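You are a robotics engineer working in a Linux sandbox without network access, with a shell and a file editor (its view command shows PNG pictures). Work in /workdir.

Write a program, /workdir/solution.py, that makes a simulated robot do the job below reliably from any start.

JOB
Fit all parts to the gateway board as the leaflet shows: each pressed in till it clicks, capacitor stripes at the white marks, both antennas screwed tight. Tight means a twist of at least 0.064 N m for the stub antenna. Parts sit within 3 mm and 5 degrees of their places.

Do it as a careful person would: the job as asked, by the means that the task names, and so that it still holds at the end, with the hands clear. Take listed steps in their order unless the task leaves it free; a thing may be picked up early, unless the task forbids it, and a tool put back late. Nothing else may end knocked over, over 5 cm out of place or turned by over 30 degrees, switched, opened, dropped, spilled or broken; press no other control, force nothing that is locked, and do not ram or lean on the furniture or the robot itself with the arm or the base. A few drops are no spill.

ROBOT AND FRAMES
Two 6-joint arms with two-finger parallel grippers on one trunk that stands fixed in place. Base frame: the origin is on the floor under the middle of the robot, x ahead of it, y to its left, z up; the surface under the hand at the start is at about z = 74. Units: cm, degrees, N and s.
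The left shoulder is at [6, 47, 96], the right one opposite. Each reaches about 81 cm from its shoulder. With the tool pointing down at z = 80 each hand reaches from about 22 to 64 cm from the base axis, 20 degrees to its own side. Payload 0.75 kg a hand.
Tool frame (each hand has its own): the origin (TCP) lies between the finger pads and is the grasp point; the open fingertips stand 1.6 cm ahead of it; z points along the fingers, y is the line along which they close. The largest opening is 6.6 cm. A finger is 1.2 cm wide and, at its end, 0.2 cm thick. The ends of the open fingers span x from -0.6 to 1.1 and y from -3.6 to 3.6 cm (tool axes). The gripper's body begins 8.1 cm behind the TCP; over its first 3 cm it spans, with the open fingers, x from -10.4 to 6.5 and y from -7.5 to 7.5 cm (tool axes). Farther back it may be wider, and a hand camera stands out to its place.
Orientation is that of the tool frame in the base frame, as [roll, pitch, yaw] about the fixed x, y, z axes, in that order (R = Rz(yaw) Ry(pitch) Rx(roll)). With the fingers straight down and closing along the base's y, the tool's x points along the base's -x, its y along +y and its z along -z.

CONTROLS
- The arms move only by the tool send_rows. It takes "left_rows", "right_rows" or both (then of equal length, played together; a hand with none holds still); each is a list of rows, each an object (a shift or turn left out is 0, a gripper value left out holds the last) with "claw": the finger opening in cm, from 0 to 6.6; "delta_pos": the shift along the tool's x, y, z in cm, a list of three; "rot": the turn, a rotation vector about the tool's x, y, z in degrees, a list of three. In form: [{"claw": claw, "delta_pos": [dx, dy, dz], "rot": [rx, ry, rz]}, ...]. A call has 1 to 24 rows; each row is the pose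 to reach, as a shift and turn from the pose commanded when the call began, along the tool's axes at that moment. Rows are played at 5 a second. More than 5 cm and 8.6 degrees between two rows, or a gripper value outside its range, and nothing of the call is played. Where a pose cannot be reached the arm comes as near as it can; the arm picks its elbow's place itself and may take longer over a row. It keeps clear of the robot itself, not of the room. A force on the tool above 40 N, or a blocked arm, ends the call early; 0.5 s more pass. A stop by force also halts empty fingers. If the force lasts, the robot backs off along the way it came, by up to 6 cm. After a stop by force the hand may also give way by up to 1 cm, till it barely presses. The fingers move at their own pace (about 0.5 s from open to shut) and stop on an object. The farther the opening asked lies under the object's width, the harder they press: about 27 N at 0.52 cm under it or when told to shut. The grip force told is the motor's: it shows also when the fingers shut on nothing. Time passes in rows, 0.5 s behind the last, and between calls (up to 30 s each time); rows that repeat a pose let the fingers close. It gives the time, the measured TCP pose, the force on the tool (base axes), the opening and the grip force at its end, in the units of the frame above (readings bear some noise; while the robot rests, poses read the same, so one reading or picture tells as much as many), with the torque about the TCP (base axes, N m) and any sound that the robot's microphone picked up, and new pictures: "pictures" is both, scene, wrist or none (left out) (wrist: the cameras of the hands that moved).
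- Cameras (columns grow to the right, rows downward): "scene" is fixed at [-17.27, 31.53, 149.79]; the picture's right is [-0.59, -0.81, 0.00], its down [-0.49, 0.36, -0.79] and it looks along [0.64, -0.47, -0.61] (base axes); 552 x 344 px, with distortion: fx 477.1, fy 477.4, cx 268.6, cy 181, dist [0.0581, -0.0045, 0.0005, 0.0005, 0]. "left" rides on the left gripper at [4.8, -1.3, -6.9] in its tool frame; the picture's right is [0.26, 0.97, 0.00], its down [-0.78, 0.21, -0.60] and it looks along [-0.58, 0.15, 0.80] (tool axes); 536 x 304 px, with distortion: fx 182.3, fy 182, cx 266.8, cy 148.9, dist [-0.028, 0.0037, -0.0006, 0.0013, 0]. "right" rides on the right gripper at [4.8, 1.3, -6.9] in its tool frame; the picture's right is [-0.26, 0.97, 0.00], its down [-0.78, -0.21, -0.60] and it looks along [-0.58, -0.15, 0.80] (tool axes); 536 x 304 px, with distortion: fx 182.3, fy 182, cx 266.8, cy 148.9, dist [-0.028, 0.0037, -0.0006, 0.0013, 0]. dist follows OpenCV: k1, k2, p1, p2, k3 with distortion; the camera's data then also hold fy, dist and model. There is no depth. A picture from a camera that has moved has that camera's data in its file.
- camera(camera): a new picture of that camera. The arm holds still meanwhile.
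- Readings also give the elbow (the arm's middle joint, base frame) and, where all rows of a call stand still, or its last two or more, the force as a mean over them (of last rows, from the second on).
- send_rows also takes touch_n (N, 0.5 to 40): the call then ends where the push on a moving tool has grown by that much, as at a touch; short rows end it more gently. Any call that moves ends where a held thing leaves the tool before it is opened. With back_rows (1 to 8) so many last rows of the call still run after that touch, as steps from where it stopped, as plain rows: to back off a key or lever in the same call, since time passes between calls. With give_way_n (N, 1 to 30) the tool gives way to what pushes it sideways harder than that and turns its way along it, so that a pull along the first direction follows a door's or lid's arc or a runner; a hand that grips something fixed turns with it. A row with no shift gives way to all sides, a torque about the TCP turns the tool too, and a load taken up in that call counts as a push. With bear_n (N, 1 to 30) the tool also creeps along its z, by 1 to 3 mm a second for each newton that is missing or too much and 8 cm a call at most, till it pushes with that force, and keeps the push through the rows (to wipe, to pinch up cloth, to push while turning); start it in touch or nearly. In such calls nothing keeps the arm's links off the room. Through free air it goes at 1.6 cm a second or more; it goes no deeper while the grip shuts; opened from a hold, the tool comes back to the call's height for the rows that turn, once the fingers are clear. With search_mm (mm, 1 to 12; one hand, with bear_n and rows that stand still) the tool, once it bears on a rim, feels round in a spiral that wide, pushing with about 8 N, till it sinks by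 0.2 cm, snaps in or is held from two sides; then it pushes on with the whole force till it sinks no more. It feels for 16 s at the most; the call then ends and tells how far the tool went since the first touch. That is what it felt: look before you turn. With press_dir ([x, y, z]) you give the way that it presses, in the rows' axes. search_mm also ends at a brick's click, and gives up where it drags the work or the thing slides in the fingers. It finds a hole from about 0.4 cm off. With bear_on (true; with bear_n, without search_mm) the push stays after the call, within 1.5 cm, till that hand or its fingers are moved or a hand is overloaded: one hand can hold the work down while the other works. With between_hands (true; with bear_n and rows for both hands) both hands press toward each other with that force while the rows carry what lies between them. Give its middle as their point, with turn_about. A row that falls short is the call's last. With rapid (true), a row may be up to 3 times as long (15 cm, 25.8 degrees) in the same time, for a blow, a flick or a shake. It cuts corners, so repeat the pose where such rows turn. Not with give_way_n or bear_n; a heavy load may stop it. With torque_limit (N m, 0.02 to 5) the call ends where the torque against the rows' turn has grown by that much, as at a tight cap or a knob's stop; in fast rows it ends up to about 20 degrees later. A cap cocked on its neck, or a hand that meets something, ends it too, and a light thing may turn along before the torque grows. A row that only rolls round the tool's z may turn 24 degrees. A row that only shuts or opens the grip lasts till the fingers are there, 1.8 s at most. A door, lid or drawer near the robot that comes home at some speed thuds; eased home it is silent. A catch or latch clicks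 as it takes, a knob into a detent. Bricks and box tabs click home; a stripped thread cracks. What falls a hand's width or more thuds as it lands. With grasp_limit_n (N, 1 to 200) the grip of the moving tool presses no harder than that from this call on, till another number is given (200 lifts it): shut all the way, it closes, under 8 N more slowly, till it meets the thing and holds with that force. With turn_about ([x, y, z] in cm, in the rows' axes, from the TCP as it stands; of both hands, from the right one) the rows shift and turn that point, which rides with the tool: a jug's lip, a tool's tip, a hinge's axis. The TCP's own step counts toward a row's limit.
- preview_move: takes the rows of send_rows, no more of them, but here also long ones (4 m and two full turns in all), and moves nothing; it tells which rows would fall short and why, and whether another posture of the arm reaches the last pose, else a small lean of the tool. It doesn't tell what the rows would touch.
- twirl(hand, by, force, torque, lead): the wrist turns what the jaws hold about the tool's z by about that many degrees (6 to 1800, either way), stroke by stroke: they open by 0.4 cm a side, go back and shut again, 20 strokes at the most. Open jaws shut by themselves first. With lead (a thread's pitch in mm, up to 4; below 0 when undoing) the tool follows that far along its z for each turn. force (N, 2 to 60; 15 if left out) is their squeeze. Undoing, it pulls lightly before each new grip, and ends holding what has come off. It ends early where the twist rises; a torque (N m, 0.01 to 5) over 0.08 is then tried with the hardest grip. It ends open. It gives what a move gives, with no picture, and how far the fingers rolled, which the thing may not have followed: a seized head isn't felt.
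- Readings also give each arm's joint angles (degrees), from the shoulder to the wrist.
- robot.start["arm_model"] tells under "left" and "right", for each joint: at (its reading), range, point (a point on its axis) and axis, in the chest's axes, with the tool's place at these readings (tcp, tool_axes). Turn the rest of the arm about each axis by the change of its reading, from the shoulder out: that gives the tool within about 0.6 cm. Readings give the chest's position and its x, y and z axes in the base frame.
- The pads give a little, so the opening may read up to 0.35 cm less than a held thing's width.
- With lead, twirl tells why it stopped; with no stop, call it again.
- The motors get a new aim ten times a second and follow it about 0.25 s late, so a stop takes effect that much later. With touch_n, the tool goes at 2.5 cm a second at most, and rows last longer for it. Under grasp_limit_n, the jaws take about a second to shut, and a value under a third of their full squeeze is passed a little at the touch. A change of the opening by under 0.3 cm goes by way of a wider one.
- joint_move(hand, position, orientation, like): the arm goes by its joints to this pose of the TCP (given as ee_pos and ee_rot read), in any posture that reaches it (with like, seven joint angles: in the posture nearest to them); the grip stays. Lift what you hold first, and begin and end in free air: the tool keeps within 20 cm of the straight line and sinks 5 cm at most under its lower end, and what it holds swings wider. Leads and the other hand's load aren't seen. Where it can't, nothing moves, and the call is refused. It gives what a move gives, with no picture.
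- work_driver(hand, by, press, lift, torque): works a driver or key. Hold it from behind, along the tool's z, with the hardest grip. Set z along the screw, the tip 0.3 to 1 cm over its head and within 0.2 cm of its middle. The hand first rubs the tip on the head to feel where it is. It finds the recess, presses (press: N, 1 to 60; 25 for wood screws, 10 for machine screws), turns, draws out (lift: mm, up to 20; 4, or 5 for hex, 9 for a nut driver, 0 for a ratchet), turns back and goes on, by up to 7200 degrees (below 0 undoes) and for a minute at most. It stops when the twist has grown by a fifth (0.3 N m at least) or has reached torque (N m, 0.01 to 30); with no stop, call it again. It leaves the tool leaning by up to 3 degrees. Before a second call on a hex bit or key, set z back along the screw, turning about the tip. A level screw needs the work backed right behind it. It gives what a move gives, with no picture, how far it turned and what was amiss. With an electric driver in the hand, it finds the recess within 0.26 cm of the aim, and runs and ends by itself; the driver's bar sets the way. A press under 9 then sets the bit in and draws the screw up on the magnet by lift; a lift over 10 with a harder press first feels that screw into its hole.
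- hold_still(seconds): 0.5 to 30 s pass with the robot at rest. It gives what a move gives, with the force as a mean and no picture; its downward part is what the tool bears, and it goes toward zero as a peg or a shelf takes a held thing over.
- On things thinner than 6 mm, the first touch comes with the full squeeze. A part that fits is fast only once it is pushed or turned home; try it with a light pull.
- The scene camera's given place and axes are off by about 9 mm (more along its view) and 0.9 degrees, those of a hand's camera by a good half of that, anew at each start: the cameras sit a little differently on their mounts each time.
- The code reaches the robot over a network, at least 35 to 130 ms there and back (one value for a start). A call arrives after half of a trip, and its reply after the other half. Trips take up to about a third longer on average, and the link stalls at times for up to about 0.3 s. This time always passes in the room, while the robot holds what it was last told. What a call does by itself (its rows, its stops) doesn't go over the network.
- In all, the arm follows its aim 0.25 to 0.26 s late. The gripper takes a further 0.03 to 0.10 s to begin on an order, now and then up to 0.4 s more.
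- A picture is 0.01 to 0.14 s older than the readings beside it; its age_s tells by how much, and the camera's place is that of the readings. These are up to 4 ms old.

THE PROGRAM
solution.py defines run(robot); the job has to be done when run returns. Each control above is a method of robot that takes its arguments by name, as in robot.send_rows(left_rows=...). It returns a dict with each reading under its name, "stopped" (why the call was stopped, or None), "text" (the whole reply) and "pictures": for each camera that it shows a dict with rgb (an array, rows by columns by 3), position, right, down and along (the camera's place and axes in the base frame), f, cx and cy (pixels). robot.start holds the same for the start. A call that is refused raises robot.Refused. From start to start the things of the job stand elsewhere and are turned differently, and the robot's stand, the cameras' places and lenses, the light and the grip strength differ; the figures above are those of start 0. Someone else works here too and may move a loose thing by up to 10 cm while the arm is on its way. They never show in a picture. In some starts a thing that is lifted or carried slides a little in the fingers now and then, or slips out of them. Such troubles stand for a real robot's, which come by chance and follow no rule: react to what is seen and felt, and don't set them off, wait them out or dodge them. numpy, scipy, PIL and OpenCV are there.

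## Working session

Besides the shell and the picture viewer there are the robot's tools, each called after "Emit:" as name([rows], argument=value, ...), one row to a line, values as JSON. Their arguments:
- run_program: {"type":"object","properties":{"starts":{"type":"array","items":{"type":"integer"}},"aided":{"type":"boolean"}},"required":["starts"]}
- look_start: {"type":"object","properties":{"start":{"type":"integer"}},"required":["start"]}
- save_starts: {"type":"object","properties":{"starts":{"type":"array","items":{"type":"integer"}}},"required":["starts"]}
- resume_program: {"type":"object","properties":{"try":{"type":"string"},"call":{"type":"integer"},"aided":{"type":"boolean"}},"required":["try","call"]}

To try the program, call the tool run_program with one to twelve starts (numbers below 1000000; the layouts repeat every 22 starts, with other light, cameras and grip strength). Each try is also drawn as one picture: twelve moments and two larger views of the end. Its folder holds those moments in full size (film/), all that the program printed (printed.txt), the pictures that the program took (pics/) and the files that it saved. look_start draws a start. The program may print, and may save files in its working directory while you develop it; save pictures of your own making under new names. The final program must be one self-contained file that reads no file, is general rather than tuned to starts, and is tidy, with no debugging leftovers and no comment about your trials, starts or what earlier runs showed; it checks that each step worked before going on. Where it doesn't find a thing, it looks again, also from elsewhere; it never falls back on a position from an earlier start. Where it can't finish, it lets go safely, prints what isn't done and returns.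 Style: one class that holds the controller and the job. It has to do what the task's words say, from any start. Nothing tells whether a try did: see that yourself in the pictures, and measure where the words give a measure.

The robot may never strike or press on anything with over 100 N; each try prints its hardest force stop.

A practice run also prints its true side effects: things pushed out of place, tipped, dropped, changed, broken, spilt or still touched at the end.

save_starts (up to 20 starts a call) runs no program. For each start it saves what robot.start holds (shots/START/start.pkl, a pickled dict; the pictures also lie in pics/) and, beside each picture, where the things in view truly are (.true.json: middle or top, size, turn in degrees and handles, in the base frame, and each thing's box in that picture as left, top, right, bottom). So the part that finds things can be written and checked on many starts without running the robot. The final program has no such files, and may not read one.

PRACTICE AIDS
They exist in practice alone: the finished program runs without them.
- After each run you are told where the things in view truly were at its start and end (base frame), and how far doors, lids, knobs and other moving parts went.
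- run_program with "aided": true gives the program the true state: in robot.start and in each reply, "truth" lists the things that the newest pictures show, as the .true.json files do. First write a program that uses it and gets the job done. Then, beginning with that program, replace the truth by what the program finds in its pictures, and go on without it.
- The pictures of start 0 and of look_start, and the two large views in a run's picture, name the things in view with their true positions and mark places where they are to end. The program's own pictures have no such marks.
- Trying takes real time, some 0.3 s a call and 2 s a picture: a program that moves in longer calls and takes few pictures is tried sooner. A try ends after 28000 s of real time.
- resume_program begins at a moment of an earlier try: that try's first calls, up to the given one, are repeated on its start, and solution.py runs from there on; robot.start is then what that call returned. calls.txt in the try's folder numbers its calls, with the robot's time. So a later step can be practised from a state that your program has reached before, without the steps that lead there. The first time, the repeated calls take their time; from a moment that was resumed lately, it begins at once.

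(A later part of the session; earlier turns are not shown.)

Emit:
run_program(starts=[0,1,2,7,9,14], aided=true)

```text
start 0: the program ran to its end; ended at 308 s after 214 calls; force stops 0; side effects: none; picture: runs/013_start0/film.png
truly, at the start (base frame, cm): medium shield can middle [53.1, 21.1, 74.9], turned 135.0 degrees; small shield can middle [39.7, -47.1, 74.6], turned 29.0 degrees; long shield can middle [44.9, 11.1, 75.0], turned -87.0 degrees; heat sink middle [61.7, -70.5, 75.4], turned -7.0 degrees; heat sink middle [27.8, -9.3, 75.0], turned -2.0 degrees; blade fuse middle [55.2, -55.4, 74.7], turned -122.0 degrees; blade fuse middle [57.4, -8.4, 74.6], turned -84.0 degrees; three-way terminal plug middle [66.3, -35.7, 75.2], turned 34.0 degrees; four-way terminal plug middle [68.8, -16.6, 75.2], turned -12.0 degrees; five-way terminal plug middle [46.3, -75.4, 75.2], turned 38.0 degrees; plug-in relay middle [34.9, 0.2, 75.7], turned 88.0 degrees; plug-in relay middle [29.4, -61.6, 75.7], turned 65.0 degrees; plug-in relay middle [33.6, -20.5, 75.7], turned 96.0 degrees; capacitor middle [66.4, -48.9, 75.1], turned -135.0 degrees; capacitor middle [33.8, -40.4, 75.1], turned -65.0 degrees; radio card middle [65.9, -59.2, 74.8], turned 134.0 degrees
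truly, at the end (base frame, cm): medium shield can middle [53.1, 21.1, 74.9], turned 135.0 degrees; small shield can middle [39.7, -47.1, 74.6], turned 29.0 degrees; long shield can middle [44.9, 11.1, 75.0], turned -87.0 degrees; heat sink middle [61.7, -70.5, 75.4], turned -7.0 degrees; heat sink middle [27.8, -9.3, 75.0], turned -2.0 degrees; blade fuse middle [55.2, -55.4, 74.7], turned -122.0 degrees; blade fuse middle [57.4, -8.4, 74.6], turned -84.0 degrees; three-way terminal plug middle [66.3, -35.7, 75.2], turned 34.0 degrees; four-way terminal plug middle [68.8, -16.6, 75.2], turned -12.0 degrees; five-way terminal plug middle [46.3, -75.4, 75.2], turned 38.0 degrees; plug-in relay middle [34.9, 0.2, 75.7], turned 88.0 degrees; plug-in relay middle [29.4, -61.6, 75.7], turned 65.0 degrees; plug-in relay middle [33.6, -20.5, 75.7], turned 96.0 degrees; capacitor middle [66.4, -48.9, 75.1], turned -135.0 degrees; capacitor middle [42.2, -35.2, 75.1], turned 1.0 degrees; radio card middle [65.9, -59.2, 74.8], turned 134.0 degrees

start 1: the program ran to its end; ended at 304 s after 221 calls; force stops 0; side effects: none; picture: runs/013_start1/film.png
truly, at the start (base frame, cm): medium shield can middle [49.6, 20.3, 74.6], turned -151.0 degrees; small shield can middle [44.0, -75.7, 75.0], turned 128.0 degrees; long shield can middle [60.8, 3.9, 74.9], turned 37.0 degrees; heat sink middle [67.7, -52.5, 75.0], turned -16.0 degrees; heat sink middle [49.5, 3.3, 75.5], turned -75.0 degrees; blade fuse middle [30.9, -31.5, 74.2], turned 113.0 degrees; blade fuse middle [35.8, -38.5, 74.2], turned -142.0 degrees; three-way terminal plug middle [33.3, -64.0, 75.2], turned -55.0 degrees; four-way terminal plug middle [55.7, 18.9, 75.2], turned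 -78.0 degrees; five-way terminal plug middle [63.0, -42.1, 75.2], turned -118.0 degrees; plug-in relay middle [53.7, -3.9, 76.2], turned 158.0 degrees; plug-in relay middle [46.7, -47.5, 75.2], turned 90.0 degrees; plug-in relay middle [62.1, -6.4, 75.7], turned -148.0 degrees; capacitor middle [51.3, -52.6, 76.2], turned 26.0 degrees; capacitor middle [30.6, -51.6, 75.1], turned 127.0 degrees; radio card middle [50.7, -59.5, 75.1], turned -103.0 degrees
truly, at the end (base frame, cm): medium shield can middle [49.6, 20.3, 74.6], turned -151.0 degrees; small shield can middle [44.0, -75.7, 75.0], turned 128.0 degrees; long shield can middle [60.8, 3.9, 74.9], turned 37.0 degrees; heat sink middle [67.7, -52.5, 75.0], turned -16.0 degrees; heat sink middle [49.5, 3.3, 75.5], turned -75.0 degrees; blade fuse middle [30.9, -31.5, 74.2], turned 113.0 degrees; blade fuse middle [35.8, -38.5, 74.2], turned -142.0 degrees; three-way terminal plug middle [33.3, -64.0, 75.2], turned -55.0 degrees; four-way terminal plug middle [55.7, 18.9, 75.2], turned -78.0 degrees; five-way terminal plug middle [63.0, -42.1, 75.2], turned -118.0 degrees; plug-in relay middle [53.7, -3.9, 76.2], turned 158.0 degrees; plug-in relay middle [46.7, -47.5, 75.2], turned 90.0 degrees; plug-in relay middle [62.1, -6.4, 75.7], turned -148.0 degrees; capacitor middle [51.3, -52.6, 76.2], turned 26.0 degrees; capacitor middle [30.6, -51.6, 75.1], turned 127.0 degrees; radio card middle [50.7, -59.5, 75.1], turned -103.0 degrees

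start 2: the program ran to its end; ended at 286 s after 219 calls; force stops 0; side effects: none; picture: runs/013_start2/film.png
truly, at the start (base frame, cm): medium shield can middle [36.1, 17.8, 74.6], turned -134.0 degrees; small shield can middle [46.8, -54.0, 75.1], turned 144.0 degrees; long shield can middle [27.5, 2.3, 74.6], turned -160.0 degrees; heat sink middle [34.5, -59.7, 75.0], turned 116.0 degrees; heat sink middle [61.9, -13.0, 75.0], turned 52.0 degrees; blade fuse middle [60.6, -38.3, 74.2], turned 34.0 degrees; blade fuse middle [52.1, -13.4, 74.6], turned -59.0 degrees; three-way terminal plug middle [33.6, -27.6, 75.2], turned -117.0 degrees; four-way terminal plug middle [50.8, -2.2, 75.7], turned 89.0 degrees; five-way terminal plug middle [66.3, -66.8, 75.2], turned -57.0 degrees; plug-in relay middle [51.0, 18.7, 75.7], turned 62.0 degrees; plug-in relay middle [29.8, -76.5, 75.7], turned 0.0 degrees; plug-in relay middle [44.7, 11.0, 76.3], turned 179.0 degrees; capacitor middle [57.2, -61.6, 75.6], turned -26.0 degrees; capacitor middle [51.4, -53.3, 75.6], turned -14.0 degrees; radio card middle [51.1, -47.4, 75.3], turned 80.0 degrees
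truly, at the end (base frame, cm): medium shield can middle [36.1, 17.8, 74.6], turned -134.0 degrees; small shield can middle [46.8, -54.0, 75.1], turned 144.0 degrees; long shield can middle [27.5, 2.3, 74.6], turned -160.0 degrees; heat sink middle [34.5, -59.7, 75.0], turned 116.0 degrees; heat sink middle [61.9, -13.0, 75.0], turned 52.0 degrees; blade fuse middle [60.6, -38.3, 74.2], turned 34.0 degrees; blade fuse middle [52.1, -13.4, 74.6], turned -59.0 degrees; three-way terminal plug middle [33.6, -27.6, 75.2], turned -117.0 degrees; four-way terminal plug middle [50.8, -2.2, 75.7], turned 89.0 degrees; five-way terminal plug middle [66.3, -66.8, 75.2], turned -57.0 degrees; plug-in relay middle [51.0, 18.7, 75.7], turned 62.0 degrees; plug-in relay middle [29.8, -76.5, 75.7], turned 0.0 degrees; plug-in relay middle [44.7, 11.0, 76.3], turned 179.0 degrees; capacitor middle [57.2, -61.6, 75.6], turned -26.0 degrees; capacitor middle [51.4, -53.3, 75.6], turned -14.0 degrees; radio card middle [51.1, -47.4, 75.3], turned 80.0 degrees

start 7: the program ran to its end; ended at 268 s after 204 calls; force stops 0; side effects: none; picture: runs/013_start7/film.png
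truly, at the start (base frame, cm): medium shield can middle [59.6, 11.5, 74.9], turned 180.0 degrees; small shield can middle [64.2, -18.5, 74.6], turned -1.0 degrees; long shield can middle [32.1, -0.2, 74.6], turned 78.0 degrees; heat sink middle [63.4, -30.2, 75.0], turned -149.0 degrees; heat sink middle [44.0, 14.9, 75.5], turned 74.0 degrees; blade fuse middle [62.7, -45.6, 74.2], turned 168.0 degrees; blade fuse middle [54.8, 4.5, 74.7], turned -25.0 degrees; three-way terminal plug middle [65.6, -41.9, 75.2], turned 151.0 degrees; four-way terminal plug middle [35.3, 24.1, 75.2], turned -147.0 degrees; five-way terminal plug middle [42.3, -67.4, 74.7], turned 21.0 degrees; plug-in relay middle [29.4, -9.6, 75.7], turned -87.0 degrees; plug-in relay middle [28.6, -46.8, 75.7], turned -180.0 degrees; plug-in relay middle [24.4, 6.0, 75.7], turned 1.0 degrees; capacitor middle [56.7, -44.1, 75.6], turned 132.0 degrees; capacitor middle [37.1, -37.1, 75.1], turned 135.0 degrees; radio card middle [52.2, -52.6, 75.1], turned 93.0 degrees
truly, at the end (base frame, cm): medium shield can middle [59.6, 11.5, 74.9], turned 180.0 degrees; small shield can middle [64.2, -18.5, 74.6], turned -1.0 degrees; long shield can middle [32.1, -0.2, 74.6], turned 78.0 degrees; heat sink middle [63.4, -30.2, 75.0], turned -149.0 degrees; heat sink middle [44.0, 14.9, 75.5], turned 74.0 degrees; blade fuse middle [62.7, -45.6, 74.2], turned 168.0 degrees; blade fuse middle [54.8, 4.5, 74.7], turned -25.0 degrees; three-way terminal plug middle [65.6, -41.9, 75.2], turned 151.0 degrees; four-way terminal plug middle [35.3, 24.1, 75.2], turned -147.0 degrees; five-way terminal plug middle [42.3, -67.4, 74.7], turned 21.0 degrees; plug-in relay middle [29.4, -9.6, 75.7], turned -87.0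 degrees; plug-in relay middle [28.6, -46.8, 75.7], turned -180.0 degrees; plug-in relay middle [24.4, 6.0, 75.7], turned 1.0 degrees; capacitor middle [56.7, -44.1, 75.6], turned 132.0 degrees; capacitor middle [37.1, -37.1, 75.1], turned 135.0 degrees; radio card middle [52.2, -52.6, 75.1], turned 93.0 degrees

start 9: the program ran to its end; ended at 319 s after 225 calls; force stops 0; side effects: none; picture: runs/013_start9/film.png
truly, at the start (base frame, cm): medium shield can middle [34.1, 17.4, 74.6], turned 127.0 degrees; small shield can middle [29.5, -60.9, 74.6], turned 38.0 degrees; long shield can middle [64.3, -24.9, 74.6], turned 66.0 degrees; heat sink middle [65.0, -37.6, 75.0], turned 2.0 degrees; heat sink middle [52.7, 18.6, 75.5], turned 87.0 degrees; blade fuse middle [62.1, -17.7, 74.2], turned -81.0 degrees; blade fuse middle [25.9, -17.7, 74.2], turned -78.0 degrees; three-way terminal plug middle [33.8, -25.0, 75.2], turned 34.0 degrees; four-way terminal plug middle [52.3, -1.8, 75.7], turned -30.0 degrees; five-way terminal plug middle [30.9, -42.7, 75.2], turned 28.0 degrees; plug-in relay middle [37.2, -1.1, 75.2], turned -67.0 degrees; plug-in relay middle [75.4, -48.0, 75.7], turned 8.0 degrees; plug-in relay middle [33.8, -1.8, 75.7], turned -79.0 degrees; capacitor middle [58.8, -40.6, 75.1], turned 166.0 degrees; capacitor middle [27.9, -29.7, 75.1], turned 62.0 degrees; radio card middle [52.8, -55.8, 75.1], turned -123.0 degrees
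truly, at the end (base frame, cm): medium shield can middle [34.1, 17.4, 74.6], turned 127.0 degrees; small shield can middle [29.5, -60.9, 74.6], turned 38.0 degrees; long shield can middle [64.3, -24.9, 74.6], turned 66.0 degrees; heat sink middle [65.0, -37.6, 75.0], turned 2.0 degrees; heat sink middle [52.7, 18.6, 75.5], turned 87.0 degrees; blade fuse middle [62.1, -17.7, 74.2], turned -81.0 degrees; blade fuse middle [25.9, -17.7, 74.2], turned -78.0 degrees; three-way terminal plug middle [33.8, -25.0, 75.2], turned 34.0 degrees; four-way terminal plug middle [52.3, -1.8, 75.7], turned -30.0 degrees; five-way terminal plug middle [30.9, -42.7, 75.2], turned 28.0 degrees; plug-in relay middle [37.2, -1.1, 75.2], turned -67.0 degrees; plug-in relay middle [75.4, -48.0, 75.7], turned 8.0 degrees; plug-in relay middle [33.8, -1.8, 75.7], turned -79.0 degrees; capacitor middle [58.8, -40.6, 75.1], turned 166.0 degrees; capacitor middle [27.9, -29.7, 75.1], turned 62.0 degrees; radio card middle [52.8, -55.8, 75.1], turned -123.0 degrees

start 14: the program ran to its end; ended at 287 s after 204 calls; force stops 0; side effects: none; picture: runs/013_start14/film.png
truly, at the start (base frame, cm): medium shield can middle [51.0, 26.2, 75.1], turned -107.0 degrees; small shield can middle [33.8, -32.4, 74.6], turned -18.0 degrees; long shield can middle [29.8, 37.0, 74.6], turned 4.0 degrees; heat sink middle [60.2, -33.5, 75.3], turned -113.0 degrees; heat sink middle [31.9, 25.4, 75.0], turned 11.0 degrees; blade fuse middle [47.6, -42.1, 74.7], turned 33.0 degrees; blade fuse middle [64.9, 22.2, 74.2], turned -106.0 degrees; three-way terminal plug middle [60.8, -23.1, 75.2], turned 175.0 degrees; four-way terminal plug middle [62.5, 7.9, 75.2], turned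 63.0 degrees; five-way terminal plug middle [34.7, -21.1, 75.2], turned -117.0 degrees; plug-in relay middle [29.3, 1.3, 75.7], turned -117.0 degrees; plug-in relay middle [56.9, -52.5, 76.2], turned 26.0 degrees; plug-in relay middle [34.4, 42.1, 75.7], turned -88.0 degrees; capacitor middle [47.7, -32.7, 76.1], turned -166.0 degrees; capacitor middle [48.6, -40.1, 75.6], turned 63.0 degrees; radio card middle [48.9, -56.2, 74.9], turned -97.0 degrees
truly, at the end (base frame, cm): medium shield can middle [51.0, 26.2, 75.1], turned -107.0 degrees; small shield can middle [33.8, -32.4, 74.6], turned -18.0 degrees; long shield can middle [29.8, 37.0, 74.6], turned 4.0 degrees; heat sink middle [60.2, -33.5, 75.3], turned -113.0 degrees; heat sink middle [31.9, 25.4, 75.0], turned 11.0 degrees; blade fuse middle [47.6, -42.1, 74.7], turned 33.0 degrees; blade fuse middle [64.9, 22.2, 74.2], turned -106.0 degrees; three-way terminal plug middle [60.8, -23.1, 75.2], turned 175.0 degrees; four-way terminal plug middle [62.5, 7.9, 75.2], turned 63.0 degrees; five-way terminal plug middle [34.7, -21.1, 75.2], turned -117.0 degrees; plug-in relay middle [29.3, 1.3, 75.7], turned -117.0 degrees; plug-in relay middle [56.9, -52.5, 76.2], turned 26.0 degrees; plug-in relay middle [34.4, 42.1, 75.7], turned -88.0 degrees; capacitor middle [47.7, -32.7, 76.1], turned -166.0 degrees; capacitor middle [48.6, -40.1, 75.6], turned 63.0 degrees; radio card middle [48.9, -56.2, 74.9], turned -97.0 degrees
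```

```bash
cd /workdir; for r in runs/013*; do echo $r; grep -E "^(TROUBLE|sweep|real|Trace|Runt|[0-9] \[)|stopped" $r/log.txt | cut -c1-100; done
```

```text
runs/013_start0
8 [ 52.64 -26.09  76.8 ] [ 0.   -0.27  0.   -2.86  2.05 -4.49 -0.    0.    0.01 -0.39  0.08  0.    0
5 [ 52.69 -25.57  76.8 ] [-0.02  0.14  0.47  2.51 -2.42 -1.05 -0.18 -0.23  0.11  0.14 -0.62 -1.46 -0
sweep 16 16 13.739952051
real 194.37210249900818 cpu 20.995798152
runs/013_start1
8 [ 48.1 -30.3  76.8] [ 0.    0.37 -0.13 -0.82 -0.07 -1.38 -0.   -0.    0.23 -0.17 -0.29  0.   -1.26
6 [ 47.88 -30.06  76.8 ] [ 0.01 -0.08  0.01 -1.16  1.    0.3   0.14 -0.04  0.12  0.01 -0.1   0.33  0
sweep 17 17 14.303868138
real 195.35331392288208 cpu 21.525306556
runs/013_start14
8 [47.59 -9.72 76.8 ] [-0.    0.31  0.53  0.94 -0.16 -3.66  0.   -0.    0.28  0.01 -0.55 -0.   -0.13
6 [ 48.17 -10.21  76.8 ] [-0.   -0.34 -0.1  -0.42 -1.87  1.85 -0.19  0.05  0.15  0.08  0.29 -0.24  0
sweep 13 16 13.868276396
real 185.08110094070435 cpu 20.712352103
runs/013_start2
8 [ 48.23 -30.01  76.8 ] [ 0.    0.24 -0.28  0.08 -0.27  0.31 -0.   -0.    0.21 -0.15 -0.11  0.   -0
6 [ 48.04 -29.66  76.8 ] [-0.   -0.06 -0.09  1.43  1.63 -0.27  0.06 -0.05  0.11  0.03  0.08 -0.15  0
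sweep 15 17 14.153893796
real 186.54485201835632 cpu 22.050601217
runs/013_start7
8 [ 48.1 -20.3  76.8] [ 0.    0.1   0.09 -0.87 -0.15 -3.31 -0.   -0.    0.25 -0.1  -0.08  0.    0.45
6 [ 47.77 -19.91  76.8 ] [-0.    0.46  0.02  0.39  1.23  1.92  0.1  -0.02  0.25 -0.04 -0.44 -0.06 -0
sweep 14 16 14.144912512
real 176.6350257396698 cpu 21.053327868
runs/013_start9
8 [ 47.51 -25.68  76.8 ] [-0.   -0.    0.52 -2.1   1.36 -2.08 -0.    0.    0.31 -0.33 -0.24 -0.    0
6 [ 47.36 -25.53  76.8 ] [ 0.    0.14 -0.13 -2.32  0.63  1.47  0.08 -0.03  0.1   0.03 -0.32  0.19  0
sweep 17 17 13.992704192
real 203.82736778259277 cpu 21.65894552
```

```bash
cd /workdir; ls -la . src dev; wc -l src/*.py dev/*.py; cat build.sh
```

```text
.:
total 112
drwxr-xr-x 10 agent agent  4096 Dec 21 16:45 .
drwxr-xr-x 22 root  root   4096 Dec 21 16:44 ..
drwxr-xr-x  2 agent agent  4096 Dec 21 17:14 __pycache__
-rwxr-xr-x  1 agent agent   283 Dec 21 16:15 build.sh
drwxr-xr-x  2 agent agent  4096 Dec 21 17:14 dev
-rw-r--r--  1 agent agent   675 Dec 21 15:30 mont.py
drwxr-xr-x  2 agent agent  4096 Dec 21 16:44 pics
drwxr-xr-x 30 agent agent  4096 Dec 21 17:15 runs
drwxr-xr-x 22 agent agent  4096 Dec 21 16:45 shots
-rw-r--r--  1 agent agent 54518 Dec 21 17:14 solution.py
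drwxr-xr-x  2 agent agent  4096 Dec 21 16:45 src
drwxr-xr-x  3 agent agent  4096 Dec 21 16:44 start0
-rw-r--r--  1 agent agent   263 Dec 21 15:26 up.py
drwxr-xr-x  2 agent agent  4096 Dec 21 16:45 v

dev:
total 21536
drwxr-xr-x  2 agent agent     4096 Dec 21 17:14 .
drwxr-xr-x 10 agent agent     4096 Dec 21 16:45 ..
-rw-r--r--  1 agent agent      703 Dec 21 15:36 ba1.py
-rw-r--r--  1 agent agent     3432 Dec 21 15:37 ba2.py
-rw-r--r--  1 agent agent     3672 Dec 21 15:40 ba3.py
-rw-r--r--  1 agent agent     2780 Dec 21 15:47 base0.py
-rw-r--r--  1 agent agent    61798 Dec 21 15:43 cal.pkl
-rw-r--r--  1 agent agent     2359 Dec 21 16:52 cal0.py
-rw-r--r--  1 agent agent      848 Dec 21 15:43 cal1.py
-rw-r--r--  1 agent agent     1286 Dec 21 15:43 cal2.py
-rw-r--r--  1 agent agent 21780128 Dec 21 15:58 col.npy
-rw-r--r--  1 agent agent      838 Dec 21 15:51 crops.py
-rw-r--r--  1 agent agent     2109 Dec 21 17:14 dbg.py
-rw-r--r--  1 agent agent      671 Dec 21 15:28 e1.py
-rw-r--r--  1 agent agent     1440 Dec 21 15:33 e2.py
-rw-r--r--  1 agent agent     1232 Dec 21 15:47 e3.py
-rw-r--r--  1 agent agent     1802 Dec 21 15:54 e4.py
-rw-r--r--  1 agent agent     3673 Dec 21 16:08 fing.pkl
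-rw-r--r--  1 agent agent     4263 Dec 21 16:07 fing.py
-rw-r--r--  1 agent agent     1259 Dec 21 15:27 geo.py
-rw-r--r--  1 agent agent     3675 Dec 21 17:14 lib.py
-rw-r--r--  1 agent agent        0 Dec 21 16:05 log.txt
-rw-r--r--  1 agent agent     1176 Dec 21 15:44 map1.py
-rw-r--r--  1 agent agent      854 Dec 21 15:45 map2.py
-rw-r--r--  1 agent agent     1906 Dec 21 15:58 map3.py
-rw-r--r--  1 agent agent     1091 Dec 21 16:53 phys0.py
-rw-r--r--  1 agent agent     1622 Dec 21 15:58 rect.pkl
-rw-r--r--  1 agent agent      894 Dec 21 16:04 t1.py
-rw-r--r--  1 agent agent      853 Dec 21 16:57 t10.py
-rw-r--r--  1 agent agent      646 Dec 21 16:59 t11.py
-rw-r--r--  1 agent agent     1234 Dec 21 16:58 t12.py
-rw-r--r--  1 agent agent      642 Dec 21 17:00 t13.py
-rw-r--r--  1 agent agent      674 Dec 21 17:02 t14.py
-rw-r--r--  1 agent agent      644 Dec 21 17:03 t15.py
-rw-r--r--  1 agent agent      753 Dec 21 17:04 t16.py
-rw-r--r--  1 agent agent      790 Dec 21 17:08 t17.py
-rw-r--r--  1 agent agent     1385 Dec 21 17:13 t18.py
-rw-r--r--  1 agent agent      402 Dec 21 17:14 t19.py
-rw-r--r--  1 agent agent     1064 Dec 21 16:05 t2.py
-rw-r--r--  1 agent agent     1017 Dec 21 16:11 t3.py
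-rw-r--r--  1 agent agent     1910 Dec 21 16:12 t4.py
-rw-r--r--  1 agent agent     2329 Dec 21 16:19 t5.py
-rw-r--r--  1 agent agent     1909 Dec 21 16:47 t5b.py
-rw-r--r--  1 agent agent      535 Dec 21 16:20 t6.py
-rw-r--r--  1 agent agent      694 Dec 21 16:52 t7.py
-rw-r--r--  1 agent agent     1711 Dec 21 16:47 t8.py
-rw-r--r--  1 agent agent      199 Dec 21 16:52 t9.py
-rw-r--r--  1 agent agent      643 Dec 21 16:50 tt.py
-rw-r--r--  1 agent agent     3151 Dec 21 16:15 x1.py
-rw-r--r--  1 agent agent     2356 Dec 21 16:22 x2.py
-rw-r--r--  1 agent agent     1649 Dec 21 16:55 x3.py
-rw-r--r--  1 agent agent     2276 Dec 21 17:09 x4.py

src:
total 64
drwxr-xr-x  2 agent agent  4096 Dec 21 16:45 .
drwxr-xr-x 10 agent agent  4096 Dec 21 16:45 ..
-rw-r--r--  1 agent agent  6977 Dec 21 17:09 a_geo.py
-rw-r--r--  1 agent agent 14618 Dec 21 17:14 b_model.py
-rw-r--r--  1 agent agent 10298 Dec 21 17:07 c_see.py
-rw-r--r--  1 agent agent 18240 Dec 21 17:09 m_class.py
   180 src/a_geo.py
   274 src/b_model.py
   203 src/c_see.py
   358 src/m_class.py
    14 dev/ba1.py
    60 dev/ba2.py
    59 dev/ba3.py
    50 dev/base0.py
     1 dev/cal0.py
    13 dev/cal1.py
    23 dev/cal2.py
    14 dev/crops.py
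    34 dev/dbg.py
    18 dev/e1.py
    32 dev/e2.py
    20 dev/e3.py
    26 dev/e4.py
    67 dev/fing.py
    22 dev/geo.py
    50 dev/lib.py
    16 dev/map1.py
    15 dev/map2.py
    34 dev/map3.py
    20 dev/phys0.py
    17 dev/t1.py
    15 dev/t10.py
    12 dev/t11.py
    22 dev/t12.py
    10 dev/t13.py
     8 dev/t14.py
    10 dev/t15.py
    11 dev/t16.py
     9 dev/t17.py
    17 dev/t18.py
     9 dev/t19.py
    18 dev/t2.py
    15 dev/t3.py
    24 dev/t4.py
    43 dev/t5.py
    32 dev/t5b.py
    10 dev/t6.py
     8 dev/t7.py
    20 dev/t8.py
     4 dev/t9.py
    13 dev/tt.py
    46 dev/x1.py
    34 dev/x2.py
    27 dev/x3.py
    34 dev/x4.py
  2071 total
#!/bin/bash
# build.sh [dev scripts...]: with scripts, a development build; without, the final program
cd /workdir
if [ $# -gt 0 ]; then cat src/[a-y]_*.py dev/dbg.py "$@" > solution.py; else cat src/[a-z]_*.py > solution.py; fi
python -m py_compile solution.py && wc -l solution.py
```

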